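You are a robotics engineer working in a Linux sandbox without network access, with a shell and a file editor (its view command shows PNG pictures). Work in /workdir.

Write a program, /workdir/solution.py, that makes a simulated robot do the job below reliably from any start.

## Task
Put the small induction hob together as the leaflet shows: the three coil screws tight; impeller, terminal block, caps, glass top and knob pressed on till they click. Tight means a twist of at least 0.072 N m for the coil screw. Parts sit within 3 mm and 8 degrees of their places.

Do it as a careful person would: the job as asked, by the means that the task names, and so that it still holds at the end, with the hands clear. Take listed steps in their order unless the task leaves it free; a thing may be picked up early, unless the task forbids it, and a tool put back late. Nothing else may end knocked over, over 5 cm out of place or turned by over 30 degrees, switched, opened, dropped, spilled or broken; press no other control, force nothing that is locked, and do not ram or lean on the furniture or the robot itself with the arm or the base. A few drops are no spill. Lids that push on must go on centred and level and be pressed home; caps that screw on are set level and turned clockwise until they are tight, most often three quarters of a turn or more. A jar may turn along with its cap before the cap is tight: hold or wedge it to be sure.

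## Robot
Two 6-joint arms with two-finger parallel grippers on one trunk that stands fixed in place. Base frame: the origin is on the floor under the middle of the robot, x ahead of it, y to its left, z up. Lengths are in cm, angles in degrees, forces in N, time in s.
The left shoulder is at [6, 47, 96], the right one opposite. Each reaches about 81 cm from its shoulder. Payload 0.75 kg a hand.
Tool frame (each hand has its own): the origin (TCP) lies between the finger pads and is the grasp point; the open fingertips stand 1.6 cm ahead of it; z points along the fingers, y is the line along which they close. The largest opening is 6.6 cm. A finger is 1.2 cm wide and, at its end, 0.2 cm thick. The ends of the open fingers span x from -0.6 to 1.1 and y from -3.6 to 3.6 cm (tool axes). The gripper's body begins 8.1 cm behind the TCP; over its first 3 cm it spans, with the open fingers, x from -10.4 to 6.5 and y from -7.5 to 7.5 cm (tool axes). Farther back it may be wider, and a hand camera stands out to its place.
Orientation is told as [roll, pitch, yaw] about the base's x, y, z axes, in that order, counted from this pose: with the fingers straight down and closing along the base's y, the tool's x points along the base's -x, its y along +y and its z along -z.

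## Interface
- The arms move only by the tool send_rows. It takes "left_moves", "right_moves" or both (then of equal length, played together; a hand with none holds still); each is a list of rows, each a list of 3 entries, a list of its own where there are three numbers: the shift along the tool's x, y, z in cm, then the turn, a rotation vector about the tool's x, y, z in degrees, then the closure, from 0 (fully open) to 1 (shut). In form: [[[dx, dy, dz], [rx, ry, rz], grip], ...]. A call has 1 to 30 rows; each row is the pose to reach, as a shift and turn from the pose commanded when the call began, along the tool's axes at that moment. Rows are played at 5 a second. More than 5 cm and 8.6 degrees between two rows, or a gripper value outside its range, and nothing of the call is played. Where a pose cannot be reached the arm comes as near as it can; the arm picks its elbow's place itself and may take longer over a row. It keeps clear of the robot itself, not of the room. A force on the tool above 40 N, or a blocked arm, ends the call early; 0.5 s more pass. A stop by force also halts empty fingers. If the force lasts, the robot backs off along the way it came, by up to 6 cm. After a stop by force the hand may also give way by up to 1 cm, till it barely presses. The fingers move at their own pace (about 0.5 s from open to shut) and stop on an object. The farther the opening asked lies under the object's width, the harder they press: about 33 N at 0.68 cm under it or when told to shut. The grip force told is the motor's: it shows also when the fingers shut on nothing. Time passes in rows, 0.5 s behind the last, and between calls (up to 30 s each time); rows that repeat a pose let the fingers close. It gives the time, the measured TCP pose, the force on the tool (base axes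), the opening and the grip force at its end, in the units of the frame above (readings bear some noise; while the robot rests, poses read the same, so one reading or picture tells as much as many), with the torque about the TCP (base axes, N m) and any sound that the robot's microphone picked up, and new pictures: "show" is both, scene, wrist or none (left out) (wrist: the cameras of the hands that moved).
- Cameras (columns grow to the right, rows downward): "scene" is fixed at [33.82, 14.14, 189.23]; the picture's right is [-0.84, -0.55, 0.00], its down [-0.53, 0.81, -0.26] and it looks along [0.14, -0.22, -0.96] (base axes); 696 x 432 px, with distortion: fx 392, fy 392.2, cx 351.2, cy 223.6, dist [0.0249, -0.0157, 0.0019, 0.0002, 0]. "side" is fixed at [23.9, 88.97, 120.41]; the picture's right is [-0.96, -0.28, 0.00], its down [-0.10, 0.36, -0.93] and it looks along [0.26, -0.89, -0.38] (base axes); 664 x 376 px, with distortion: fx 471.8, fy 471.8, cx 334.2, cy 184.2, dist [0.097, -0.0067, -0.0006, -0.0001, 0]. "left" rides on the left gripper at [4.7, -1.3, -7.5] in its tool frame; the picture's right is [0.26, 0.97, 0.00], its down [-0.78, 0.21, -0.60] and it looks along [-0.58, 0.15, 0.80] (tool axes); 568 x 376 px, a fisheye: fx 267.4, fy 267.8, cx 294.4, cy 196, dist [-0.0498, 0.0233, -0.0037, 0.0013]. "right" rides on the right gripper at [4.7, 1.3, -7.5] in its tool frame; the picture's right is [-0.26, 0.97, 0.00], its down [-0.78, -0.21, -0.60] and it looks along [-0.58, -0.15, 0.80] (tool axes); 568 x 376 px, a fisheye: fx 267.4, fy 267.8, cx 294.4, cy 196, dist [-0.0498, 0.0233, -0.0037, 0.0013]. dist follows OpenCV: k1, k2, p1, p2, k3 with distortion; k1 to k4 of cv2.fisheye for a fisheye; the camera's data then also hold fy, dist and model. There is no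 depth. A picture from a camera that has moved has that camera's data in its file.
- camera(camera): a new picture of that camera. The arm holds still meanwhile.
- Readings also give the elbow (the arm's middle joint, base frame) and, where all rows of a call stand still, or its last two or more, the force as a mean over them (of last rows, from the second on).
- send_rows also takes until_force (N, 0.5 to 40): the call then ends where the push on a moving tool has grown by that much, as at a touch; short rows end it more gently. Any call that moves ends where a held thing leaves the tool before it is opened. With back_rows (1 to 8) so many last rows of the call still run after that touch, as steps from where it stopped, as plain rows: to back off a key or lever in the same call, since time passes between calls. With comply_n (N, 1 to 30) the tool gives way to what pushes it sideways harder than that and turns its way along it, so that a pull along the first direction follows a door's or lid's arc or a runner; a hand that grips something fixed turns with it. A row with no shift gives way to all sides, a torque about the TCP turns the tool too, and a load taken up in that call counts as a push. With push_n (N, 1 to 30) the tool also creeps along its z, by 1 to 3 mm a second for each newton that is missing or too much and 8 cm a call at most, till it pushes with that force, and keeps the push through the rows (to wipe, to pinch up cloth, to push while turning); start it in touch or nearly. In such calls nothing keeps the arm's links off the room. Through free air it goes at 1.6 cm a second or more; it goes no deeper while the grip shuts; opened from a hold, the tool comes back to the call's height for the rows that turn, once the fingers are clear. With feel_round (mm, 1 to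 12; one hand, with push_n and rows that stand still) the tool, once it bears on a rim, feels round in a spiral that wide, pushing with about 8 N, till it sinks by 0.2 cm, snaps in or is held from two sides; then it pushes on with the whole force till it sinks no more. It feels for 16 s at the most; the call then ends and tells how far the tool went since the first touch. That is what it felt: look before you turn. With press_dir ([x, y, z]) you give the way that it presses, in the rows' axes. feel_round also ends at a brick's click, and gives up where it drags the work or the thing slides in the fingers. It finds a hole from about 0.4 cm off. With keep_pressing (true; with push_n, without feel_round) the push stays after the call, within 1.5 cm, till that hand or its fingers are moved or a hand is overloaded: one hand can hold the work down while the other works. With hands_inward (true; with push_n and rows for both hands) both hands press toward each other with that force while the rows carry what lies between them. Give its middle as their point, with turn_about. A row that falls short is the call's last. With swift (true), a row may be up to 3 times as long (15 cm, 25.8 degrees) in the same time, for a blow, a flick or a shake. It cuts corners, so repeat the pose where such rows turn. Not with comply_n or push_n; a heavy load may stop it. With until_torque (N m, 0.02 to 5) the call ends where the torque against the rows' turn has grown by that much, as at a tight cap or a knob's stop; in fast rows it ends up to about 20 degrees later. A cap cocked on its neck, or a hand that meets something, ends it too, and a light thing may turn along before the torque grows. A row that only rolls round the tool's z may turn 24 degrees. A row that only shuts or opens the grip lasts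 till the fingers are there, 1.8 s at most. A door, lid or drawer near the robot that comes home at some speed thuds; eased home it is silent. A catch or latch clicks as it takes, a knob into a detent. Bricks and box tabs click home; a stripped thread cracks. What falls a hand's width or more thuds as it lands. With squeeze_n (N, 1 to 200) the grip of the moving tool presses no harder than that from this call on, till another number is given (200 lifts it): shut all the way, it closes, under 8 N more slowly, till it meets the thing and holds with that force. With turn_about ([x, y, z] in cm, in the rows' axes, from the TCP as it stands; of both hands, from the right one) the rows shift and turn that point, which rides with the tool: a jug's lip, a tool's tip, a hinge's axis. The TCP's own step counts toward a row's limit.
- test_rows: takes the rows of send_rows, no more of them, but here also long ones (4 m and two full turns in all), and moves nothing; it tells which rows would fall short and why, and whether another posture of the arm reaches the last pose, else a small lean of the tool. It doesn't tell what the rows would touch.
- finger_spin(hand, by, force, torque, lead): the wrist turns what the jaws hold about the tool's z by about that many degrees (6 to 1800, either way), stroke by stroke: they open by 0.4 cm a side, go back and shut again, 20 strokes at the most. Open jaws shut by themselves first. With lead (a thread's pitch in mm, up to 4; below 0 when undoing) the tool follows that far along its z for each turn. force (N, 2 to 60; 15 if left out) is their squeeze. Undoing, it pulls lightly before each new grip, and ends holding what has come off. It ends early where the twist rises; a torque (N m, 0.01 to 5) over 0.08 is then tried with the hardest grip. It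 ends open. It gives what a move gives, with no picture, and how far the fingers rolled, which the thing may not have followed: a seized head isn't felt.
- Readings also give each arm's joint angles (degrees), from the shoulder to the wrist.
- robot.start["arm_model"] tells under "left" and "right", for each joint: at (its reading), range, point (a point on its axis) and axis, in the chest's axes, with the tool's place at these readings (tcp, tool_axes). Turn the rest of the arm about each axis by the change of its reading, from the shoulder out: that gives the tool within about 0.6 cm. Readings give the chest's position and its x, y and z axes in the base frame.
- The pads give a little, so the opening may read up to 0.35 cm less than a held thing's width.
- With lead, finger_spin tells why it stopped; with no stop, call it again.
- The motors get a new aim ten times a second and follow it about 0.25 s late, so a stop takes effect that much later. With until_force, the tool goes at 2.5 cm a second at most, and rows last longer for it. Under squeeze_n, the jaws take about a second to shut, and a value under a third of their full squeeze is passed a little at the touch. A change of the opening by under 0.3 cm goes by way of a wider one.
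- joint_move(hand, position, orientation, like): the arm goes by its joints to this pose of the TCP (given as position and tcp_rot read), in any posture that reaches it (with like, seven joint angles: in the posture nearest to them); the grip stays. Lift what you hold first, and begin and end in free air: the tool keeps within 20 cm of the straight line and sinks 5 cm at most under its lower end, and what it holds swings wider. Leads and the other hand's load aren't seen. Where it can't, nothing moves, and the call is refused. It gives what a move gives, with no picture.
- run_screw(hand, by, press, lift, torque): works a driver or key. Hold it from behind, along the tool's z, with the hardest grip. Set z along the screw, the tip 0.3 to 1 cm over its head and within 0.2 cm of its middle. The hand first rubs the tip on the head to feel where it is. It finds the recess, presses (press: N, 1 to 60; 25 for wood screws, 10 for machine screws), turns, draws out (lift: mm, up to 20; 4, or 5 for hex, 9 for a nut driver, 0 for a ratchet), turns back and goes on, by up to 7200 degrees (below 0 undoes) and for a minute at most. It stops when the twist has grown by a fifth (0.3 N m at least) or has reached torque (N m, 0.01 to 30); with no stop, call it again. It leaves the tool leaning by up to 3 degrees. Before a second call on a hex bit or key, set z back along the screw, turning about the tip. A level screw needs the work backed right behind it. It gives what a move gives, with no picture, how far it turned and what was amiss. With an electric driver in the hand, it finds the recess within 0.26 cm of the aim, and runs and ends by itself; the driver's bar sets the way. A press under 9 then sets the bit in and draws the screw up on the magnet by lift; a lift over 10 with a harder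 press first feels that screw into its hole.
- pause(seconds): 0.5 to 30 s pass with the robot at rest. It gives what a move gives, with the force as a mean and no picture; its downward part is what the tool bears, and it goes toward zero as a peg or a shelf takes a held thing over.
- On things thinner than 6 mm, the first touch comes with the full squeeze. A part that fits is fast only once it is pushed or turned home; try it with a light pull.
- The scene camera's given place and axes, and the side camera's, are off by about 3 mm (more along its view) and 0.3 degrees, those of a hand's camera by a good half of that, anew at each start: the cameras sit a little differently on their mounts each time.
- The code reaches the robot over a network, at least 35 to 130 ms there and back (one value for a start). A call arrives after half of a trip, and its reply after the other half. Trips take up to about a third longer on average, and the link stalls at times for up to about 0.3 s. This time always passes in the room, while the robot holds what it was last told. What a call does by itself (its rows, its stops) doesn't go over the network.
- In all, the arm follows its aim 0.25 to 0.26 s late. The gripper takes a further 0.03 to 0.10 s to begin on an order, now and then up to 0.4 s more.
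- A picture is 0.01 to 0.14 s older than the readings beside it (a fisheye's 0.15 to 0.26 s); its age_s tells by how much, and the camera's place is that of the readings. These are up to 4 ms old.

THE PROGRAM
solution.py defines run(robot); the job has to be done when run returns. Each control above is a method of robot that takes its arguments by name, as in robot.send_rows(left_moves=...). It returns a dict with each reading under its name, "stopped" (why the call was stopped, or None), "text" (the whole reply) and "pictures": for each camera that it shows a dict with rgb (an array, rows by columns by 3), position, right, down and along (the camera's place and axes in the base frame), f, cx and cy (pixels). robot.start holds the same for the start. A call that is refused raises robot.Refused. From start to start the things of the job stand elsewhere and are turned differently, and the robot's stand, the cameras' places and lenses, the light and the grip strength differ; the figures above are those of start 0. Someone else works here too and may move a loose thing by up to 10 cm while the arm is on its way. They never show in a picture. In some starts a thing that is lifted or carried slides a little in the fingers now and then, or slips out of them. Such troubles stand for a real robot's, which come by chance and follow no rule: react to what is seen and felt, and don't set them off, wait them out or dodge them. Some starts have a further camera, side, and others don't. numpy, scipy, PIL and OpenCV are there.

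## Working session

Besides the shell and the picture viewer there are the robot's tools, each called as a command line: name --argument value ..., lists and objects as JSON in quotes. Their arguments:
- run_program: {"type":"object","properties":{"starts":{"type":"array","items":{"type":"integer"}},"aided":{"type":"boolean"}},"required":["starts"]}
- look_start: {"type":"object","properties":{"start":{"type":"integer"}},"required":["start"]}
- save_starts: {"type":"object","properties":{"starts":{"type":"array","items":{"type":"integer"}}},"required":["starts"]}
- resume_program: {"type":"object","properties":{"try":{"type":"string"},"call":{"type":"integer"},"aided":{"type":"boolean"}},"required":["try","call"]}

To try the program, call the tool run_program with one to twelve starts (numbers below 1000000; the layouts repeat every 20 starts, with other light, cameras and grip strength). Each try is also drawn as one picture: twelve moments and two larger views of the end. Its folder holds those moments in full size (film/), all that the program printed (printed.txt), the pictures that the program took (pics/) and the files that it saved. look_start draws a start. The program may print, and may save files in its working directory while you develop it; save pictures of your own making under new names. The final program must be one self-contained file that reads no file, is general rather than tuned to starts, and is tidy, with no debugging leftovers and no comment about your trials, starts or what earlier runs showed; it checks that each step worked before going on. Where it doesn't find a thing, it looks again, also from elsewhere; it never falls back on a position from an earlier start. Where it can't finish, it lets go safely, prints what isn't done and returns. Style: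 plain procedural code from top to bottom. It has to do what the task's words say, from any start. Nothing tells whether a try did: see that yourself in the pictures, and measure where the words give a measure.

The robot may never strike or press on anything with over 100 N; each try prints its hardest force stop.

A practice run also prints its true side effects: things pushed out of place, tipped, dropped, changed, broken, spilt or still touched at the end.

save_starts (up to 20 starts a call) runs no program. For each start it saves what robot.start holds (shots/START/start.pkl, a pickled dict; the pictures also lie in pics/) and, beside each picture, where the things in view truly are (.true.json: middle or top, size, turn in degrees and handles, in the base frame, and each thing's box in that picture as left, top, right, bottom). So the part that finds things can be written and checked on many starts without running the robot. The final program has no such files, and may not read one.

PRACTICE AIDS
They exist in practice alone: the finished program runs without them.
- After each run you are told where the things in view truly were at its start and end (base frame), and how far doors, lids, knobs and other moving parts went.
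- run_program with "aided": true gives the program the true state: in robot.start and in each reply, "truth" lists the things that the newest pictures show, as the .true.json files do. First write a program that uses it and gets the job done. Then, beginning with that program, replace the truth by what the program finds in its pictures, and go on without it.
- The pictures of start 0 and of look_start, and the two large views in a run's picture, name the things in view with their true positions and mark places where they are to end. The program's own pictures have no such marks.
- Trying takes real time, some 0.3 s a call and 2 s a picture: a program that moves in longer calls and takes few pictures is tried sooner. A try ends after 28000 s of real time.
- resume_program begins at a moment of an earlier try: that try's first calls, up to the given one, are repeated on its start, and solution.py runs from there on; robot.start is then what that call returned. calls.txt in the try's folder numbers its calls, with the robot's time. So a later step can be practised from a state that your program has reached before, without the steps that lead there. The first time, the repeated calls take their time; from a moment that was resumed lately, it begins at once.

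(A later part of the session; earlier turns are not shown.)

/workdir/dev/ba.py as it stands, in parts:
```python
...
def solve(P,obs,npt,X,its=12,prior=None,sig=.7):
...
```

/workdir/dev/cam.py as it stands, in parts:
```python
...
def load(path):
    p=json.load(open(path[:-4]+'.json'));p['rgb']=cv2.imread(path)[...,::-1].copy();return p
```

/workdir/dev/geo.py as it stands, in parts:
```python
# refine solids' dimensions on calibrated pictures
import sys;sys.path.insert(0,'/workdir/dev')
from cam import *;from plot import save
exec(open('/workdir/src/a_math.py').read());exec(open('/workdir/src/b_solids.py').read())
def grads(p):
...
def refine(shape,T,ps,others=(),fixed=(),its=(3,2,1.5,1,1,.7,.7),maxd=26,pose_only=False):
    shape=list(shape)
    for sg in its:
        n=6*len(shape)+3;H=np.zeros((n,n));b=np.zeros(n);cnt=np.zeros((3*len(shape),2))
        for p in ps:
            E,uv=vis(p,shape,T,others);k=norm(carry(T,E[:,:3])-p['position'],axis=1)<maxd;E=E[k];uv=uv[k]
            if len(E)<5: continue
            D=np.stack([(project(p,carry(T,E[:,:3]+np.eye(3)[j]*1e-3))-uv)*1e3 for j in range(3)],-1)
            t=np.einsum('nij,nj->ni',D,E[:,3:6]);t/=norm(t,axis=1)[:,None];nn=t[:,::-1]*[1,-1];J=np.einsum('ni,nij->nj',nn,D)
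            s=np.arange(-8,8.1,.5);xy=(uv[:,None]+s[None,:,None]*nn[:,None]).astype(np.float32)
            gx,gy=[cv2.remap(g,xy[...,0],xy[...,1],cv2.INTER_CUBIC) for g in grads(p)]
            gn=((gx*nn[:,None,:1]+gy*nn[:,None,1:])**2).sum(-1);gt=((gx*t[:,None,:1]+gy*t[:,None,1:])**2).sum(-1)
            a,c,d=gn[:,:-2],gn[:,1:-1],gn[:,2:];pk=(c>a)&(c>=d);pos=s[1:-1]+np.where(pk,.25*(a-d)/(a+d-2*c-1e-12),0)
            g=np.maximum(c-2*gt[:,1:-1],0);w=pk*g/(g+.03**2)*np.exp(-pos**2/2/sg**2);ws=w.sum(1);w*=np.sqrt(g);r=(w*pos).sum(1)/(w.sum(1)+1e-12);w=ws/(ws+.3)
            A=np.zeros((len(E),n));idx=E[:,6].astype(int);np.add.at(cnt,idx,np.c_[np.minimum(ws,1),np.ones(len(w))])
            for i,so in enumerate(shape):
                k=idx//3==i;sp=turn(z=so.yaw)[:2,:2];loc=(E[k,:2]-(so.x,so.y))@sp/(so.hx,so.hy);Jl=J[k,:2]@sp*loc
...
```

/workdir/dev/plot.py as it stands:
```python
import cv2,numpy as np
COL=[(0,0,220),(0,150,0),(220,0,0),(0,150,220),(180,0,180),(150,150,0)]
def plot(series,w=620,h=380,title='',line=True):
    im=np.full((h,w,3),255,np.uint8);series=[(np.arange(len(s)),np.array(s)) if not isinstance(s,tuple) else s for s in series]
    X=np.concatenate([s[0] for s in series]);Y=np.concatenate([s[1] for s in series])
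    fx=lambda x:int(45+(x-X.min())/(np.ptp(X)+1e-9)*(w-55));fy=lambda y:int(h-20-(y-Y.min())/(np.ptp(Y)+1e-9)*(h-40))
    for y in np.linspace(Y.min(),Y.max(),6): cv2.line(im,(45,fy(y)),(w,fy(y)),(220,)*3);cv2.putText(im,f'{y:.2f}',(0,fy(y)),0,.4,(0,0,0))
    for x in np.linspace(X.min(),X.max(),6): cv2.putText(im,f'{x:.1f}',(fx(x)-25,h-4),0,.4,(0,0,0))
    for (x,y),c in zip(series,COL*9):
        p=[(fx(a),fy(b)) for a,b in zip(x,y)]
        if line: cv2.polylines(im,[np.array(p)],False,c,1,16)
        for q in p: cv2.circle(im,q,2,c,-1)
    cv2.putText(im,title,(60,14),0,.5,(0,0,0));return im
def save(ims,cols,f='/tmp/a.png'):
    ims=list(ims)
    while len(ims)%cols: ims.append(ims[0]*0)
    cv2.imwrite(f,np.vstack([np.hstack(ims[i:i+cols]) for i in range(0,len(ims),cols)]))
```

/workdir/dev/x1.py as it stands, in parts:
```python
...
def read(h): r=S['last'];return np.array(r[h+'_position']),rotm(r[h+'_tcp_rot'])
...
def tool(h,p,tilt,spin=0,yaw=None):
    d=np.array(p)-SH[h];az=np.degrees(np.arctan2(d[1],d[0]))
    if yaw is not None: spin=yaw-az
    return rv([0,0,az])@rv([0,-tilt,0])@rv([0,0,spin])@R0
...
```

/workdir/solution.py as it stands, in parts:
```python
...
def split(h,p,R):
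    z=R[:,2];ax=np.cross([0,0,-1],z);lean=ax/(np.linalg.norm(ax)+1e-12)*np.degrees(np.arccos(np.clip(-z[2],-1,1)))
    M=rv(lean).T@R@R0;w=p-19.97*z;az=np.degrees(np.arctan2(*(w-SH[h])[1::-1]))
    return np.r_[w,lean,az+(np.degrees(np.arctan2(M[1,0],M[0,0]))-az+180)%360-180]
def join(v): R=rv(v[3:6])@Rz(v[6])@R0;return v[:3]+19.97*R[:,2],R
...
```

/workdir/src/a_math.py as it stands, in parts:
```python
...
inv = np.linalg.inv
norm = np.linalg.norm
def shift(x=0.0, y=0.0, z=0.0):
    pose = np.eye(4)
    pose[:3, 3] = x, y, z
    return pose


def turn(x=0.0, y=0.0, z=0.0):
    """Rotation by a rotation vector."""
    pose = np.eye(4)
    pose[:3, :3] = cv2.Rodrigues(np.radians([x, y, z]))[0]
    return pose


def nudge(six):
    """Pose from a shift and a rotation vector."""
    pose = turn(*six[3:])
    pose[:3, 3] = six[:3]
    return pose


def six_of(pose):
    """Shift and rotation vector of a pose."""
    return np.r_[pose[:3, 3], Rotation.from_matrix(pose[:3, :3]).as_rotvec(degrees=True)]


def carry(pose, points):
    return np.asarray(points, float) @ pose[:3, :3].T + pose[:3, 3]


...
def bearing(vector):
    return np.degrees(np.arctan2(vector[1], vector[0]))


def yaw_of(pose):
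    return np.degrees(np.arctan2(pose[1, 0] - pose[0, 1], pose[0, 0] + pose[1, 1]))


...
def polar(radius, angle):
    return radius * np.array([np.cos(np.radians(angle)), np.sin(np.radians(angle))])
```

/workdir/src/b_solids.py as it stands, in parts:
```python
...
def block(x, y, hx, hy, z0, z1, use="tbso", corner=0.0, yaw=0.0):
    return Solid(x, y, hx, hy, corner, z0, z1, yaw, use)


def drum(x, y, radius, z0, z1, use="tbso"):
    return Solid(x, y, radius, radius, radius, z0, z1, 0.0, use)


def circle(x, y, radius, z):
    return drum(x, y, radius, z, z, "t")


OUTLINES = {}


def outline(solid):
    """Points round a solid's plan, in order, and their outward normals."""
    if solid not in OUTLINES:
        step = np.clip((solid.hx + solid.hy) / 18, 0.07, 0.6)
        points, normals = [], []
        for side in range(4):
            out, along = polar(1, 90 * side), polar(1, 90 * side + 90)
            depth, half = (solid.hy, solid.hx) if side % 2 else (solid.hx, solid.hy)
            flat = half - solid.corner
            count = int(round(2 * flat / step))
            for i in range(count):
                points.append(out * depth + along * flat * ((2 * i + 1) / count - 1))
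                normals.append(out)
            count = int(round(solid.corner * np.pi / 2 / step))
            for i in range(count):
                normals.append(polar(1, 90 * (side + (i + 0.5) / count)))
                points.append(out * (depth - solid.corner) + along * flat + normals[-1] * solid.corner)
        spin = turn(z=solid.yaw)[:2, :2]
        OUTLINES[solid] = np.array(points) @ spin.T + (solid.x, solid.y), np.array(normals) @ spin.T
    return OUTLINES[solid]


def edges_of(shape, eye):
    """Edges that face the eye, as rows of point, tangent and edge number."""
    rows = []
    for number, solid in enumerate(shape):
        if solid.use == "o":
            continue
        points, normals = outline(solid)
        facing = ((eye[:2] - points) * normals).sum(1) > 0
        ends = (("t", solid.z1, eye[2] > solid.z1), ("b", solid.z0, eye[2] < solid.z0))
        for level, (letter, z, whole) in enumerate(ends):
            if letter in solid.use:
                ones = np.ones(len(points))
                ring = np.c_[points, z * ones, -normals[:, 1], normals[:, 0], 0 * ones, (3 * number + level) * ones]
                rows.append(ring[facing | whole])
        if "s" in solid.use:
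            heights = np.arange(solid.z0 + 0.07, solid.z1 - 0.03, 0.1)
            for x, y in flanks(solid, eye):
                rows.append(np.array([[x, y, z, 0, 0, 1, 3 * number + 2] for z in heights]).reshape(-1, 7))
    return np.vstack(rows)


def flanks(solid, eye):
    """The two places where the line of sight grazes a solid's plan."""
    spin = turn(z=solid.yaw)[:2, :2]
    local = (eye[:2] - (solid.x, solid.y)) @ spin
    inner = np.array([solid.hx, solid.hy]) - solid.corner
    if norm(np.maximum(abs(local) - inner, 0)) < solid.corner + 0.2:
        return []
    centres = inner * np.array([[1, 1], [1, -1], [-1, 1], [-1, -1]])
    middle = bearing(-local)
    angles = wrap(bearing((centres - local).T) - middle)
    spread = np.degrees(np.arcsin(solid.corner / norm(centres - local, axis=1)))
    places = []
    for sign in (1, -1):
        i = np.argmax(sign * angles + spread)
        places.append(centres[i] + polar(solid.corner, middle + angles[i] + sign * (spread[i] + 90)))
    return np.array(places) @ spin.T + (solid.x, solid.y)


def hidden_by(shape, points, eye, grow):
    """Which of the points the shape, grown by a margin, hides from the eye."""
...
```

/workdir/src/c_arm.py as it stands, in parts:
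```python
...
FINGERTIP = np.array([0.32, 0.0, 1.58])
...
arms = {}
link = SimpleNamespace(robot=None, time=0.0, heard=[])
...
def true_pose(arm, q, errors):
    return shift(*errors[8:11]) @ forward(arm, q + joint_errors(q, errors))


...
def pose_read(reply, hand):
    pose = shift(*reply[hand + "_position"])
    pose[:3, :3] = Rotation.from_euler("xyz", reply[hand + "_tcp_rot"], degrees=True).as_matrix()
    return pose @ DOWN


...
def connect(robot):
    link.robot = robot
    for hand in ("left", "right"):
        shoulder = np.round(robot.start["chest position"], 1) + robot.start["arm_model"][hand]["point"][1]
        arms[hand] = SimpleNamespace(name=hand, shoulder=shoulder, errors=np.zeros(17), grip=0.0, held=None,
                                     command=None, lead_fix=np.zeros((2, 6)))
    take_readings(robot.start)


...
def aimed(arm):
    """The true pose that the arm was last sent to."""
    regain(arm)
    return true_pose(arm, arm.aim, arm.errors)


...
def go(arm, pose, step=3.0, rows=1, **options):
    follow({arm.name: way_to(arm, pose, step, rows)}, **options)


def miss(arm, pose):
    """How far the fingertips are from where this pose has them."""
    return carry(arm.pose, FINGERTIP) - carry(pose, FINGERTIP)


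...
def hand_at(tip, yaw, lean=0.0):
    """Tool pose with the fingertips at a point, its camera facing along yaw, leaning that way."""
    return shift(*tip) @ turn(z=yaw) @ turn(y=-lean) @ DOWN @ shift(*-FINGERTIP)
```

View /tmp/a.png

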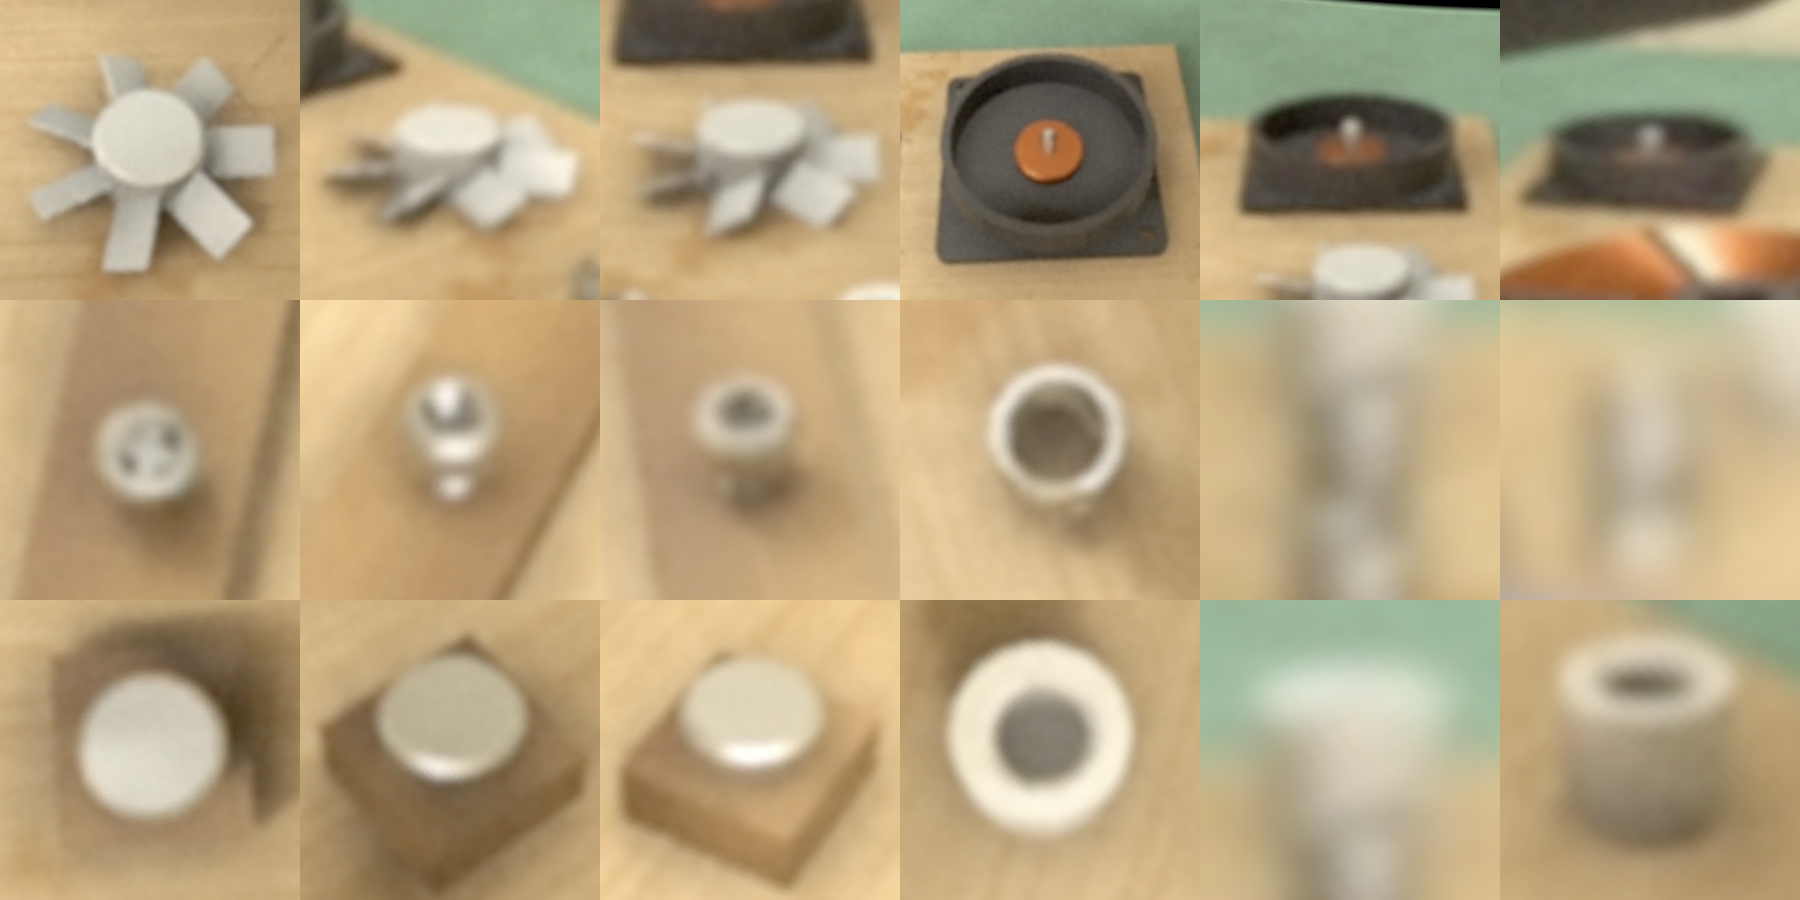

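```bash
cd /workdir && cat > src/b2_kit.py <<'E'
# ----------------------------------------------------------------------------
# The kit: each shape stands on its own origin, the way it sits in the hob
# ----------------------------------------------------------------------------

COIL_MIDDLE = np.array([2.27, 0.0])
COIL_ANGLES = (0, 120, 240)
COIL_POSTS = [COIL_MIDDLE + polar(8, angle) for angle in COIL_ANGLES]
MODULE_PEGS = [(7.8, -1.9), (2.2, 9.5)]
STRIP_PEGS = [(-12, 7.7), (-12, -7.7)]
WALL = SimpleNamespace(x=14.25, y=11.8, top=4.7, bottom=0.85, floor=1.18)

BOARD = [block(0, 0, 19.1, 45, -1.2, 0, "to")]
BASE = [
    block(0, 0, 14.4, 11.95, WALL.bottom, WALL.top, "tb", 1.2),
    block(0, 0, 14.1, 11.65, WALL.top, WALL.top, "t", 0.9),
    block(0, 0, 14.1, 11.65, WALL.bottom, WALL.floor, "to", 0.9),
    *[block(side * WALL.x, 0, 0.15, 11.3, WALL.bottom, WALL.top, "o") for side in (1, -1)],
    *[block(0, side * WALL.y, 13.8, 0.15, WALL.bottom, WALL.top, "o") for side in (1, -1)],
    *[circle(9, -7.5, radius, WALL.floor) for radius in (1.5, 1.78, 2.13, 2.41, 2.78, 3.05)],
    *[drum(*post, 0.68, WALL.floor, 3.58, "bso") for post in COIL_POSTS],
    *[drum(x, y, 0.61, WALL.floor, 1.42, "to") for x, y in MODULE_PEGS],
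    *[drum(10 - x, y, 0.5, WALL.floor, 1.42, "to") for x, y in MODULE_PEGS],
    *[drum(x, y, 0.6, WALL.floor, 3.9) for x, y in STRIP_PEGS],
    block(-12, 0, 0.6, 5.5, WALL.floor, 3.9),
]
GLASS = [
    block(0, 0, 14.4, 12, 0.6, 2.5, "tbo", 1.2),
    *[block(0.7, side * 12.8, 2.5, 0.75, 1.2, 2.25, "to", 0.3) for side in (1, -1)],
    circle(*COIL_MIDDLE, 7.1, 2.5), circle(-12, 5.6, 0.9, 2.5), circle(-12, 3, 0.92, 2.5),
    circle(-12, -4.8, 0.41, 2.5), block(-12, -0.6, 0.93, 1.68, 2.5, 2.5, "t"),
]
TERMINAL = [block(0, 0, 0.8, 1.8, 0, 1.2), block(0, 0, 0.7, 0.48, 1.2, 1.65),
            circle(0, 1.1, 0.24, 1.2), circle(0, -1.1, 0.24, 1.2)]
FAN_FRAME = [
    block(0, 0, 3.5, 3.5, 0, 0.3, "tbo", 0.4), drum(0, 0, 1.1, 0.3, 0.75), drum(0, 0, 3.3, 0.3, 1.7, "ts"),
    circle(0, 0, 3.03, 1.7), drum(0, 0, 0.2, 0.75, 1.6, "o"),
    *[block(*polar(3.16, angle), 0.14, 0.85, 0.3, 1.7, "o", yaw=angle) for angle in range(0, 360, 30)],
]
BAFFLE = [block(0, 0, 0.17, 3, 0.8, 2.3, "tso"), block(0, 0, 0.17, 3, 0, 0.8, "o")]
IMPELLER = [drum(0, 0, 1.2, 0.85, 1.35, "to"), drum(0, 0, 2.8, 0.1, 0.85, "o")]
STRIP = [
    block(0, 0, 1.6, 8.5, 0, 0.12, "to"), block(0, -0.6, 0.7, 1.45, 0.12, 1.4), block(0, -4.8, 0.69, 0.7, 0.12, 0.7),
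    drum(0, -4.8, 0.27, 0.7, 3.8, "tso"), drum(0, 5.7, 0.3, 0.12, 0.9, "so"), drum(0, 3.05, 0.3, 0.12, 0.9, "so"),
    circle(0, 7.7, 0.24, 0.12), circle(0, -7.7, 0.24, 0.12),
]
MODULE = [
    block(0, 0, 3.6, 6.5, 0, 0.12, "to"), block(-0.53, -1.2, 2.15, 1.7, 0.12, 1.87),
    block(-1.43, -5, 1.6, 0.7, 0.12, 1.7), block(2.38, 4.4, 0.6, 1.4, 0.12, 1.55), drum(-0.43, 3, 1.28, 0.12, 1.0, "o"),
    circle(2.8, -5.7, 0.24, 0.12), circle(-2.8, 5.7, 0.24, 0.12),
]
CAP = [drum(0, 0, 0.58, 0, 1.2)]
SPRING = [drum(0, 0, 0.55, 0, 1.7), circle(0, 0, 0.4, 1.7)]
COIL = [
    drum(0, 0, 6.7, 0, 0.5, "tbo"), circle(0, 0, 2.3, 0.5), drum(0, 0, 1.5, 0.5, 1.2, "to"), circle(0, 0, 0.85, 1.2),
    *[block(*polar(7.7, angle), 1.2, 0.68, 0, 0.4, "tbo", yaw=angle) for angle in COIL_ANGLES],
    *[circle(*polar(8, angle), 0.24, 0.4) for angle in COIL_ANGLES],
    *[block(*polar(4.5, angle), 2.3, 0.28, 0.5, 0.84, "to", yaw=angle) for angle in range(0, 360, 60)],
]
SCREW = [drum(0, 0, 0.44, 0.8, 1.25), drum(0, 0, 0.2, 0, 0.8, "o")]
HOLDER = [drum(0, 0, 0.8, 0, 1.5), circle(0, 0, 0.43, 1.5)]
SENSOR = [drum(0, 0, 0.79, 1.05, 1.35), drum(0, 0, 0.35, 0, 1.05, "o")]
KNOB = [drum(0, 0, 1.47, 0, 1.4)]


E
cat > src/d_vision.py <<'E'
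# ----------------------------------------------------------------------------
# Pictures: cameras, edges, and fitting shapes to them
# ----------------------------------------------------------------------------

# Sections of a finger in the tool's frame: z, least and most x, thickness.
FINGER = np.array([[1.58, -0.2, 0.85, 0.2], [-3.0, -1.12, 1.95, 1.96], [-5.5, -1.6, 3.5, 2.8]])

# How far each error of an arm may lie off: joints, give, the arm's stand, the camera's place and turn.
ERROR_SPREAD = np.array([0.3, 0.3, 0.3, 3, 0.5, 3, 0.3, 0.3] + [0.1] * 3 + [0.17] * 3 + [0.2] * 3)


def finger_sections(gap, heights):
    """Corner points of both fingers, by side, height and corner."""
    low, high, thick = (np.interp(-heights, -FINGER[:, 0], column) for column in FINGER.T[1:])
    corners = np.array([[x, gap / 2 + y * thick, heights] for x in (low, high) for y in (0, 1)]).transpose(2, 0, 1)
    return np.array([corners, corners * (1, -1, 1)])


def given_pose(picture):
    pose = shift(*picture["position"])
    pose[:3, :3] = Rotation.from_matrix(np.transpose([picture[key] for key in ("right", "down", "along")])).as_matrix()
    return pose


def place_view(view):
    """Set a hand camera's pose by its arm's readings and errors."""
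    errors = view.arm.errors
    view.tool.pose = true_pose(view.arm, view.q, errors)
    view.pose = view.tool.pose @ shift(*errors[11:14]) @ view.arm.mount @ turn(*errors[14:])


def project(view, points):
    lens, k = view.lens, view.lens["dist"]
    x, y, z = np.moveaxis(carry(inv(view.pose), points), -1, 0)
    if lens["model"] == "fisheye":
        radius = np.hypot(x, y) + 1e-9
        angle = np.arctan2(radius, z)
        scale = angle * np.polyval([*k[::-1], 1], angle * angle) / radius
        u, v = x * scale, y * scale
    else:
        x, y = x / z, y / z
        square = x * x + y * y
        scale = np.polyval([k[4], k[1], k[0], 1], np.minimum(square, 2))
        u = x * scale + 2 * k[2] * x * y + k[3] * (square + 2 * x * x)
        v = y * scale + 2 * k[3] * x * y + k[2] * (square + 2 * y * y)
    return np.stack([lens["f"] * u + lens["cx"], lens["fy"] * v + lens["cy"]], -1)


def sample(image, pixels, method=cv2.INTER_LINEAR):
    return cv2.remap(image, pixels.astype(np.float32), None, method)


def mask_view(view):
    """Mark the pixels that show neither the picture's rim nor the fingers."""
    rows, columns = np.indices(view.image.shape[:2])
    free = np.ones(rows.shape, np.uint8)
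    if view.arm:
        free[np.hypot(columns - view.lens["cx"], rows - view.lens["cy"]) > 1.02 * view.lens["f"]] = 0
        for finger in project(view, carry(view.tool.pose, finger_sections(view.gap + 0.2, np.linspace(1.8, -6.2, 17)))):
            for pair in zip(finger, finger[1:]):
                cv2.fillConvexPoly(free, cv2.convexHull(np.vstack(pair).round().astype(np.int32)), 0)
    view.free = cv2.erode(free, np.ones((5, 5)), borderValue=0).astype(np.float32)


def view_of(picture, arm=None):
    image = cv2.GaussianBlur(np.log(np.asarray(picture["rgb"], np.float32) + 30), (0, 0), 0.6)
    view = SimpleNamespace(lens=picture, image=image, arm=arm, pose=given_pose(picture),
                           slopes=[cv2.Scharr(image, -1, 1, 0) / 32, cv2.Scharr(image, -1, 0, 1) / 32])
    if arm:
        view.q, view.gap, view.tool = arm.q, arm.gap, SimpleNamespace()
        place_view(view)
    mask_view(view)
    return view


def look(arm=None):
    """A new picture from a hand's camera or, with no arm, from the scene camera."""
    name = arm.name if arm else "scene"
    return view_of(link.robot.camera(camera=name)["pictures"][name], arm)


def sighting(view, thing, others=()):
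    """A view, a thing, and those of its edges that the view should show."""
    eye = carry(inv(thing.pose), view.pose[:3, 3])
    edges = edges_of(thing.shape, eye)
    edges = edges[sample(view.free, project(view, carry(thing.pose, edges[None, :, :3])))[0] > 0.9]
    edges = edges[~hidden_by(thing.shape, edges[:, :3], eye, -0.03)]
    for other in others:
        if other is not thing:
            to_other = inv(other.pose) @ thing.pose
            edges = edges[~hidden_by(other.shape, carry(to_other, edges[:, :3]), carry(to_other, eye), -0.03)]
    return view, thing, edges


def finger_sighting(view):
    """The edges of the open fingers, which tell how the camera sits on the hand."""
    edges = []
    for side in (1, -1):
        inner = view.gap / 2 + 0.105
        for start, end, count in (((0.845, inner + 0.03, 1.895), (1.91, inner + 1.86, -3), 25),
                                  ((-0.205, inner, 1.895), (-1.12, inner, -3), 25),
                                  ((0, inner, 1.895), (0.845, inner, 1.895), 7)):
            start, end = np.array([start, end]) * (1, side, 1)
            edges += [[*(start + share * (end - start)), *(end - start) / count] for share in np.linspace(0.04, 0.8, count)]
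    return view, view.tool, np.array(edges)


def edge_offsets(view, thing, edges, width):
    """For each edge point: pixels moved per nudge of the thing, pixels to the picture's edge, support, weight."""
    points = edges[:, :3]
    pixels = project(view, carry(thing.pose, points[:, None] + 1e-3 * np.eye(4, 3)))
    per_shift = (pixels[:, :3] - pixels[:, 3:]) * 1e3
    along = np.einsum("nij,ni->nj", per_shift, edges[:, 3:])
    length = norm(along, axis=1) + 1e-9
    across = along[:, ::-1] * (1, -1) / length[:, None]
    per_shift = np.einsum("nij,nj->ni", per_shift, across)
    steps = np.arange(-round(2.5 * width + 1), round(2.5 * width + 1) + 0.1, 0.5)
    line = pixels[:, 3:] + steps[:, None] * across[:, None]
    by_column, by_row = (sample(slope, line, cv2.INTER_CUBIC) for slope in view.slopes)
    a, b = across.T[:, :, None, None]
    strength = ((by_column * a + by_row * b) ** 2).sum(-1)
    clean = np.maximum(strength - 3 * ((by_row * a - by_column * b) ** 2).sum(-1), 0)
    if thing is not getattr(view, "tool", None):
        clean *= sample(view.free, line)
    before, here, after, clean = strength[:, :-2], strength[:, 1:-1], strength[:, 2:], clean[:, 1:-1]
    peak = (here > before) & (here >= after)
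    place = steps[1:-1] + peak * 0.25 * (before - after) / np.minimum(before + after - 2 * here, -1e-12)
    share = peak * clean / (clean + 0.025 ** 2) * np.exp(-0.5 * (place / width) ** 2)
    support = np.minimum(share.sum(1), 1)
    share *= np.sqrt(clean)
    offset = (share * place).sum(1) / (share.sum(1) + 1e-12)
    return np.c_[per_shift, np.radians(np.cross(points, per_shift))], offset, support, np.minimum(length / 4, 1)


def support_of(sightings):
    """The share of the expected edges that the pictures do show."""
    found = expected = 0.0
    for view, thing, edges in sightings:
        if len(edges):
            _, _, support, weight = edge_offsets(view, thing, edges, 1.2)
            found, expected = found + support @ weight, expected + weight.sum()
    return found / (expected + 1)


def adjust(sightings, arrange, spread, widths, start=0.0):
    """Find the numbers, each near zero by its spread, for which arrange() lays the edges onto the pictures."""
    sightings = [entry for entry in sightings if len(entry[2])]
    stiffness = np.asarray(spread, float) ** -2
    numbers = start + 0 * stiffness
    trials = []
    for change in 1e-4 * np.eye(len(numbers) + 1, len(numbers)):
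        arrange(numbers + change)
        trials.append([inv(view.pose) @ thing.pose for view, thing, _ in sightings])
    trials = np.reshape(trials, (len(trials), -1, 4, 4))
    nudges = 1e4 * (inv(trials[-1]) @ trials[:-1])[..., [0, 1, 2, 2, 0, 1], [3, 3, 3, 1, 2, 0]]
    nudges[..., 3:] = np.degrees(nudges[..., 3:])
    for width in widths:
        normal, pull = np.diag(stiffness), -numbers * stiffness
        for i, entry in enumerate(sightings):
            per_nudge, offset, support, weight = edge_offsets(*entry, width)
            per_number = per_nudge @ nudges[:, i].T
            weight = weight * support / (support + 0.3) / (0.5 + width) ** 2
            normal += per_number.T @ (per_number * weight[:, None])
            pull += per_number.T @ (offset * weight)
        numbers += np.linalg.solve(normal, pull)
        arrange(numbers)
    return numbers


def refit(thing, views, spread, others=(), widths=(3, 2.5, 2, 1.5, 1.2, 1, 1)):
    """Correct a thing's pose by the pictures; gives the support for it."""
    start = thing.pose

    def arrange(numbers):
        thing.pose = start @ nudge(numbers)

    sightings = [sighting(view, thing, others) for view in views]
    adjust(sightings, arrange, spread, widths)
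    return support_of(sightings)


def plan_view(views, grid, z):
    """What the views show at a level: edges (their doubled direction, as two numbers) and colour."""
    points = grid + (0, 0, z)
    total, weights = 0.0, 1e-3
    for view in views:
        pixels = project(view, points)
        distance = norm(points - view.pose[:3, 3], axis=-1)
        weight = (sample(view.free, pixels) * ((view.pose[2, 3] - z) / distance) ** 4).astype(np.float32)[..., None]
        colour = sample(view.image, pixels)
        smooth = cv2.GaussianBlur(colour, (0, 0), 0.7)
        edge = ((cv2.Scharr(smooth, -1, 0, 1) + 1j * cv2.Scharr(smooth, -1, 1, 0)) ** 2).sum(-1) / 32 ** 2
        edge /= abs(edge) + 0.08 ** 2
        total, weights = total + weight * np.dstack([edge.real, edge.imag, colour]), weights + weight
    return total / weights


def match(shape, views, middle, reach, yaws, cell):
    """Score a level shape by its top edges at every cell within reach of the middle, for each yaw."""
    above = np.array([0.0, 0.0, 1e3])
    edges = edges_of([solid._replace(use=solid.use.replace("s", "")) for solid in shape], above)
    edges = edges[~hidden_by(shape, edges[:, :3], above, -0.03)]
    lengths = np.cumsum(norm(edges[:, 3:], axis=1))
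    edges = edges[np.searchsorted(lengths, np.arange(0, lengths[-1], max(cell, lengths[-1] / 250)))]
    rim = int(norm(edges[:, :2], axis=1).max() / cell) + 2
    nx, ny = (np.ones(2) * reach / cell).astype(int)
    grid = np.moveaxis(np.mgrid[-nx - rim:nx + rim + 1, -ny - rim:ny + rim + 1, :1][..., 0], 0, -1) * cell + (*middle[:2], 0)
    levels = (edges[:, 2] / cell).round().astype(int)
    plans = {level: plan_view(views, grid, middle[2] + level * cell).transpose(2, 0, 1).copy() for level in set(levels)}
    scores = np.zeros((len(yaws), 2 * nx + 1, 2 * ny + 1), np.float32)
    for score, yaw in zip(scores, yaws):
        corners = (carry(turn(z=yaw), edges[:, :3])[:, :2] / cell).round().astype(int) + rim
        for (i, j), level, (a, b) in zip(corners, levels, polar(-1, 2 * (bearing(edges[:, 3:].T) + yaw)).T.tolist()):
            window = plans[level][:, i:i + 2 * nx + 1, j:j + 2 * ny + 1]
            score += a * window[0] + b * window[1]
    return scores / len(edges), grid[rim:-rim, rim:-rim] + (0, 0, middle[2])


def best_match(shape, views, middle, reach, yaws, cell):
    scores, places = match(shape, views, middle, reach, yaws, cell)
    k, i, j = np.unravel_index(scores.argmax(), scores.shape)
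    return scores[k, i, j], shift(*places[i, j]) @ turn(z=yaws[k])


E
python - <<'E'
import re
s=open('/workdir/src/b_solids.py').read()
import shutil;shutil.copy('/workdir/src/b_solids.py','/workdir/dev/b_old.py')
g=open('/workdir/dev/geo.py').read().replace("/workdir/src/b_solids.py","/workdir/dev/b_old.py");open('/workdir/dev/geo.py','w').write(g)
a=s.index('def edges_of');b=s.index('def flanks')
s=s[:a]+'''def edges_of(shape, eye):
    """Edges that face the eye, as rows of a point and the stretch of edge round it."""
    rows = []
    for solid in shape:
        if solid.use == "o":
            continue
        points, normals = outline(solid)
        facing = ((eye[:2] - points) * normals).sum(1) > 0
        along = normals[:, ::-1] * (-1, 1) * spacing(solid)
        for letter, z, whole in (("t", solid.z1, eye[2] > solid.z1), ("b", solid.z0, eye[2] < solid.z0)):
            if letter in solid.use:
                rows.append(np.insert(np.c_[points, along], [2, 4], [z, 0], axis=1)[facing | whole])
        if "s" in solid.use:
            heights = np.arange(solid.z0 + 0.07, solid.z1 - 0.03, 0.1)
            rows.append(np.reshape([[x, y, z, 0, 0, 0.1] for x, y in flanks(solid, eye) for z in heights], (-1, 6)))
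    return np.vstack(rows)


'''+s[b:]
s=s.replace('''OUTLINES = {}


def outline''','''def spacing(solid):
    return min(max((solid.hx + solid.hy) / 18, 0.07), 0.6)


OUTLINES = {}


def outline''').replace("step = np.clip((solid.hx + solid.hy) / 18, 0.07, 0.6)","step = spacing(solid)")
s+='''def distance_to(shape, points):
    """Distance of points from a shape, below zero inside it."""
    nearest = np.full(points.shape[:-1], np.inf)
    for solid in shape:
        if "o" in solid.use:
            local = carry(turn(z=-solid.yaw) @ shift(-solid.x, -solid.y, -(solid.z0 + solid.z1) / 2), points)
            x, y, z = np.moveaxis(abs(local), -1, 0)
            plan = corner_distance(x - solid.hx + solid.corner, y - solid.hy + solid.corner) - solid.corner
            nearest = np.minimum(nearest, corner_distance(plan, z - (solid.z1 - solid.z0) / 2))
    return nearest


def corner_distance(a, b):
    return np.hypot(np.maximum(a, 0), np.maximum(b, 0)) + np.minimum(np.maximum(a, b), 0)


'''
open('/workdir/src/b_solids.py','w').write(s)
c=open('/workdir/src/c_arm.py').read()
c=c.replace('''                                     command=None, lead_fix=np.zeros((2, 6)))
''','''                                     command=None, lead_fix=np.zeros((2, 6)),
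                                     mount=inv(pose_read(robot.start, hand)) @ given_pose(robot.start["pictures"][hand]))
''')
open('/workdir/src/c_arm.py','w').write(c)
E
python - <<'E'
import pickle,numpy as np
exec(open('/workdir/src/a_math.py').read()+open('/workdir/src/b_solids.py').read()+open('/workdir/src/c_arm.py').read()+open('/workdir/src/d_vision.py').read())
np.set_printoptions(suppress=True,precision=3,linewidth=200)
M={'left':[],'right':[]}
for i in range(20):
    s=pickle.load(open(f'/workdir/shots/{i}/start.pkl','rb'))
    for h in M: M[h].append(six_of(inv(pose_read(s,h))@given_pose(s['pictures'][h])))
    print(i,list(s['pictures']),np.round(s['pictures']['scene']['position'],1),round(s['pictures']['scene']['f']),s['pictures']['scene']['rgb'].shape,round(s['pictures']['left']['f']),round(s['pictures']['right']['f']),s['pictures']['left']['rgb'].shape)
for h in M: print(np.mean(M[h],0),np.std(M[h],0))
print({k:v for k,v in s.items() if k not in('pictures','text','arm_model','truth')});print(s['pictures']['left'].keys(),s['pictures']['left']['position'],s['pictures']['left']['right'],s['arm_model']['left'])
E
```

```text
0 ['scene', 'right', 'left', 'side'] [ 33.8  14.1 189.2] 392 (432, 696, 3) 267 267 (376, 568, 3)
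1 ['scene', 'right', 'left', 'side'] [ 53.6  -9.2 191.4] 392 (432, 696, 3) 267 267 (376, 568, 3)
2 ['scene', 'right', 'left', 'side'] [ 11.4  22.5 219.4] 582 (432, 696, 3) 267 267 (376, 568, 3)
3 ['scene', 'right', 'left', 'side'] [ 16.   37.9 216.3] 545 (432, 696, 3) 267 267 (376, 568, 3)
4 ['scene', 'right', 'left', 'side'] [ 34.3  -2.1 190.7] 409 (432, 696, 3) 267 267 (376, 568, 3)
5 ['scene', 'right', 'left', 'side'] [ 27.8  -0.8 189.8] 551 (432, 696, 3) 267 267 (376, 568, 3)
6 ['scene', 'right', 'left', 'side'] [ 30.4  -3.8 190.6] 530 (432, 696, 3) 267 267 (376, 568, 3)
7 ['scene', 'right', 'left', 'side'] [ 23.1  -1.  188.2] 428 (432, 696, 3) 267 267 (376, 568, 3)
8 ['scene', 'right', 'left', 'side'] [ 20.   11.2 188.3] 436 (432, 696, 3) 267 267 (376, 568, 3)
9 ['scene', 'right', 'left', 'side'] [ 34.8  -9.1 190.6] 471 (432, 696, 3) 267 267 (376, 568, 3)
10 ['scene', 'right', 'left', 'side'] [ 15.   39.3 214.6] 532 (432, 696, 3) 267 267 (376, 568, 3)
11 ['scene', 'right', 'left', 'side'] [ 18.4  23.7 220.3] 553 (432, 696, 3) 267 267 (376, 568, 3)
12 ['scene', 'right', 'left', 'side'] [ 31.8 -13.2 189.9] 437 (432, 696, 3) 267 267 (376, 568, 3)
13 ['scene', 'right', 'left', 'side'] [ 16.   13.3 183.2] 471 (432, 696, 3) 267 267 (376, 568, 3)
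14 ['scene', 'right', 'left', 'side'] [ 30.2   8.7 190.4] 412 (432, 696, 3) 267 267 (376, 568, 3)
15 ['scene', 'right', 'left', 'side'] [ 28.8   5.9 190.8] 416 (432, 696, 3) 267 267 (376, 568, 3)
16 ['scene', 'right', 'left', 'side'] [ 26.6  14.1 188.4] 410 (432, 696, 3) 267 267 (376, 568, 3)
17 ['scene', 'right', 'left', 'side'] [ 34.4 -10.5 190. ] 447 (432, 696, 3) 267 267 (376, 568, 3)
18 ['scene', 'right', 'left', 'side'] [ 44.  -12.1 191.8] 402 (432, 696, 3) 267 267 (376, 568, 3)
19 ['scene', 'right', 'left', 'side'] [ 32.2  -5.1 190.6] 476 (432, 696, 3) 267 267 (376, 568, 3)
[  4.721  -1.254  -7.48  -31.144 -23.979  72.433] [0.031 0.034 0.017 0.058 0.046 0.056]
[  4.72    1.24   -7.637 -25.665 -33.35  100.792] [0.046 0.045 0.018 0.066 0.054 0.066]
{'stopped': None, 'time': 0.0, 'left_position': [35.17, 0.61, 97.09], 'left_tcp_rot': [1.0, 0.6, -0.3], 'left_ft_force': [-0.6, 0.8, 0.0], 'left_wrist_torque': [-0.02, -0.03, -0.04], 'left_finger_gap': 6.59, 'left_gripper_force': 0.0, 'left_joint angles': [57.8, 45.2, 0.0, 36.9, 0.0, 99.1, 57.5], 'left_elbow': [19.61, 25.43, 112.9], 'right_position': [39.5, -41.79, 108.56], 'right_tcp_rot': [-0.2, 0.7, 0.1], 'right_ft_force': [0.6, 0.3, 0.7], 'right_wrist_torque': [0.0, 0.02, 0.02], 'right_finger_gap': 6.59, 'right_gripper_force': 0.1, 'right_joint angles': [8.9, -3.3, 0.0, 88.9, -0.1, 95.1, 8.8], 'right_elbow': [10.2, -46.28, 126.3], 'chest position': [-0.0, -0.0, 96.02], 'chest axes': [[1.0, 0.0, 0.0], [0.0, 1.0, 0.0], [0.0, 0.0, 1.0]]}
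dict_keys(['position', 'right', 'down', 'along', 'f', 'cx', 'cy', 'fy', 'dist', 'model', 'age_s', 'rgb']) [ 30.53  -0.79 104.6 ] [-0.251  0.968  0.02 ] {'at': [57.84, 45.17, 0.0, 36.91, 0.02, 99.08, 57.52], 'range': [[-175.0, 175.0], [-104.0, 70.0], [0.0, 0.0], [2.0, 178.0], [-175.0, 175.0], [-105.0, 126.0], [-175.0, 175.0]], 'point': [[6.0, 47.0, -4.8], [6.0, 47.0, 0.0], [6.0, 47.0, 0.0], [19.56, 25.43, 16.93], [30.1, 8.66, 19.68], [35.38, 0.28, 21.06], [35.26, 0.46, 10.59]], 'axis': [[0.0, 0.0, -1.0], [0.8466, 0.5323, 0.0], [0.0, 0.0, 0.0], [0.8466, 0.5323, 0.0], [-0.5272, 0.8385, -0.1378], [0.8466, 0.5322, -0.0004], [0.0111, -0.017, 0.9998]], 'slides': [False, False, False, False, False, False, False], 'tcp': [35.16, 0.62, 1.09], 'tool_axes': [[-0.9999, 0.0048, 0.0104], [0.005, 0.9998, 0.0169], [-0.0104, 0.017, -0.9998]]}
```

```bash
cd /workdir && cat > dev/lib.py <<'E'
# loads the program's sources for offline work
import sys,glob,pickle,time
sys.path.insert(0,'/workdir/dev')
from plot import save,plot
for _f in sorted(glob.glob('/workdir/src/*.py'),key=lambda f:f.replace('b_','b1')): exec(compile(open(_f).read(),_f,'exec'))
np.set_printoptions(suppress=True,linewidth=200,precision=2)
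def bgr(v,gain=1.4): return (255*(np.asarray(v.lens['rgb'])[...,::-1]/255)**(1/gain)).astype(np.uint8)
def overlay(v,ss,scale=2,mask=True):
    im=cv2.resize(bgr(v),None,fx=scale,fy=scale,interpolation=cv2.INTER_CUBIC)
    if mask: cv2.drawContours(im,[c*scale for c in cv2.findContours(v.free.astype(np.uint8),cv2.RETR_LIST,1)[0]],-1,(255,255,0),1)
    for s in ss:
        if len(s[2]):
            sup=edge_offsets(*s,1.2)[2]
            for u,k in zip(project(v,carry(s[1].pose,s[2][:,:3])),sup): cv2.circle(im,tuple(((u+.5)*scale-.5).round().astype(int)),1,(0,255,0) if k>.4 else (255,0,255),-1)
    return im[::-1,::-1].copy() if v.arm else im
E
cat > /tmp/t.py <<'E'
exec(open('/workdir/dev/lib.py').read())
for i in range(20):
    s=pickle.load(open(f'/workdir/shots/{i}/start.pkl','rb'));v=view_of(s['pictures']['scene']);t=time.time()
    R=[best_match(COIL[:1],[v],(55,0,z),(30,55),[0],.4) for z in np.arange(60,92,1.5)]
    sc,P=max(R,key=lambda r:r[0]);z=P[2,3]-1;t1=time.time()
    sg,G=best_match(GLASS,[v],(55,0,z),(25,50),np.arange(0,360,3),.4)
    sb,B=best_match(BASE,[v],(55,0,z),(25,50),np.arange(0,360,3),.4)
    so,O=best_match(BOARD,[v],(55,0,z),(25,25),np.arange(-90,90,1),.6)
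    print(i,round(sc,2),P[:3,3],round(sg,2),G[:2,3],round(yaw_of(G)),round(sb,2),B[:2,3],round(yaw_of(B)),round(so,2),O[:2,3],round(yaw_of(O)),round(t1-t,1),round(time.time()-t1,1))
E
python /tmp/t.py
```

```text
0 0.95 [ 63.8 -25.2  76.5] 0.69 [58.6 27.2] 0 0.6 [58.2 -1.2] 0 0.74 [55.6 -1.8] 0 0.2 1.9
1 0.96 [ 63.8 -25.6  78. ] 0.58 [58.6 -1.6] 0 0.69 [58.2 -2. ] 0 0.7 [54.4 -1.8] 0 0.2 1.9
2 0.94 [ 64.2 -24.8  76.5] 0.72 [59.  27.6] 0 0.57 [57.8 27.6] 180 0.7 [56.2 -1.2] 0 0.2 1.9
3 0.93 [ 65.  -25.2  76.5] 0.68 [59.4 27.6] 0 0.57 [59.4 -1.2] 0 0.76 [56.8 -1.2] 0 0.2 2.2
4 0.95 [ 63.4 -24.8  78. ] 0.74 [58.6 26.8] 0 0.6 [58.2 26.8] 0 0.65 [55.6 -1.8] 0 0.3 2.1
5 0.95 [ 65.  -25.6  76.5] 0.78 [59.8 26.8] 0 0.6 [59.4 -1.6] 0 0.77 [56.8 -1.8] 0 0.3 2.0
6 0.95 [ 64.2 -25.6  76.5] 0.69 [58.6 27.2] 0 0.61 [58.6 -2. ] 0 0.68 [55.6 -1.8] 0 0.2 2.0
7 0.95 [ 64.6 -25.2  75. ] 0.76 [59. 28.] 0 0.62 [59.  -0.8] 0 0.76 [56.2 -1.2] 0 0.2 2.1
8 0.93 [ 63.4 -25.2  78. ] 0.7 [58.6 26.8] 0 0.59 [58.2 -1.6] 0 0.63 [55.6 -2.4] 0 0.2 1.9
9 0.94 [ 64.2 -25.2  75. ] 0.63 [59.  28.4] 0 0.59 [59.  -0.8] 0 0.69 [55.6 -0.6] 0 0.3 2.0
10 0.93 [ 64.2 -26.4  75. ] 0.7 [59.4 26.8] 0 0.55 [58.2 26.8] 180 0.78 [56.2 -2.4] 0 0.2 1.9
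11 0.94 [ 63.8 -25.6  76.5] 0.69 [58.6 27.2] 0 0.56 [58.2 27.2] 0 0.76 [55.6 -1.8] 0 0.2 2.2
12 0.95 [ 64.2 -25.6  75. ] 0.8 [58.6 27.6] 0 0.61 [58.6 -1.6] 180 0.66 [55.6 -1.2] 0 0.3 2.0
13 0.92 [ 64.2 -25.6  76.5] 0.77 [59.  27.2] 0 0.62 [59.  -1.6] 0 0.7 [56.2 -1.8] 0 0.3 1.9
14 0.94 [ 63.4 -25.6  76.5] 0.71 [58.2 27.2] 0 0.59 [57.8 -1.6] 0 0.72 [55.  -1.8] 0 0.3 2.1
15 0.94 [ 64.2 -25.2  76.5] 0.74 [58.6 27.6] 0 0.61 [58.6 -1.2] 0 0.78 [55.6 -1.2] 0 0.5 2.2
16 0.93 [ 65.  -24.8  75. ] 0.72 [59.8 28. ] 0 0.56 [59.4 -0.8] 0 0.75 [56.8 -0.6] 0 0.3 2.0
17 0.94 [ 63.8 -24.8  78. ] 0.77 [59.  27.2] 0 0.61 [58.6 -1.2] 180 0.64 [55.6 -1.8] 0 0.2 2.0
18 0.95 [ 64.2 -25.6  76.5] 0.55 [59.  -1.6] 0 0.61 [58.6 -2. ] 0 0.68 [55.6 -1.8] 0 0.3 1.9
19 0.93 [ 63.  -25.2  78. ] 0.66 [58.2 26.8] 0 0.58 [57.8 -2. ] 0 0.67 [55.  -2.4] 0 0.2 1.9
```

```bash
cd /workdir && cat > src/e_survey.py <<'E'
# ----------------------------------------------------------------------------
# Finding things
# ----------------------------------------------------------------------------

bench = SimpleNamespace(board=None, base=None, glass=None, parts=[])


def thing_at(shape, pose):
    return SimpleNamespace(shape=shape, pose=pose)


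def level():
    return bench.board.pose[2, 3]


def rest_pose(arm):
    return hand_at(arm.shoulder + (27, 0, 2), 0)


def find_board(view):
    """The board as the scene camera shows it; the size of the coil's disc tells its height."""
    middle = (arms["left"].shoulder + arms["right"].shoulder) / 2 + (48, 0, 0)
    discs = [best_match(COIL[:1], [view], middle - (0, 0, drop), (30, 60), [0], 0.4) for drop in np.arange(3, 40, 1.5)]
    middle[2] = max(discs, key=lambda disc: disc[0])[1][2, 3] - 1
    board = thing_at(BOARD, best_match(BOARD, [view], middle, 25, np.arange(-90, 90), 0.6)[1])
    refit(board, [view], (2, 2, 3, 0.01, 0.01, 2), widths=(4, 4, 3, 2, 1.5, 1, 1))
    return board


def viewpoints(arm):
    """Poses from which a hand's camera covers its half of the board, from the outer end inward."""
    side = np.sign(arm.shoulder[1])
    poses = []
    for number, (x, y) in enumerate(((-9, 38), (9, 36), (8, 21), (-9, 24), (-10, 8), (4, 4))):
        way = carry(bench.board.pose, (x, side * y, 0)) - arm.shoulder
        yaw = bearing(way) + side * (18, -18)[number % 2]
        tip = way[:2] - polar(6, yaw)
        lean = np.clip((norm(tip) - 48) * 1.5, -10, 14)
        tip = arm.shoulder[:2] + polar(min(norm(tip), 60), bearing(tip))
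        poses.append(hand_at((*tip, level() + (17 if number == 0 else 11)), yaw, lean))
    return poses


E
cat > dev/x3.py <<'E'
import pickle,time
np.set_printoptions(suppress=True,linewidth=200,precision=2)
LOG=[];TAG=['']
class Spy:
    def __init__(s,r): s.r=r;s.start=r.start;s.Refused=r.Refused;s.last=r.start;s.note('start',{},r.start)
    def note(s,n,kw,r):
        if 'time' in r: s.last=r
        d={k:v for k,v in {**s.last,**r}.items() if k!='pictures'};d['pictures']={c:dict(p) for c,p in (r.get('pictures') or {}).items()};d['tag']=TAG[0];d['call']=n;d['kw']={k:v for k,v in kw.items() if 'moves' not in k}
        d['aim']={h:a.aim.copy() for h,a in arms.items() if hasattr(a,'aim')};LOG.append(d)
        x=' | '.join(l for l in r['text'].split('\n') if not any(l.startswith(k) for k in ('time','left_','right_','chest','left joints allow','right joints allow')))
        if x and n not in('camera','start'): print('  [%d] %s'%(len(LOG)-1,x[:300]))
        return r
    def __getattr__(s,n): return lambda **kw:s.note(n,kw,getattr(s.r,n)(**kw))
def say(a,t=''): print(len(LOG)-1,t,'t',link.time,'tip',carry(a.pose,FINGERTIP),'miss',miss(a,aimed(a)),'F',a.force,'gap',a.gap,a.grip_force)
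def run(robot):
    connect(Spy(robot))
    try:
        for a in arms.values(): go(a,rest_pose(a))
        bench.board=find_board(look())
        for a in arms.values():
            for p in viewpoints(a): go(a,p);look(a)
            go(a,rest_pose(a))
        print(six_of(bench.board.pose),link.time)
    finally: pickle.dump(LOG,open('log.pkl','wb'))
E
cat src/a_math.py src/b_solids.py src/b2_kit.py src/c_arm.py src/d_vision.py src/e_survey.py dev/x3.py > solution.py
```

```text
(no output)
```

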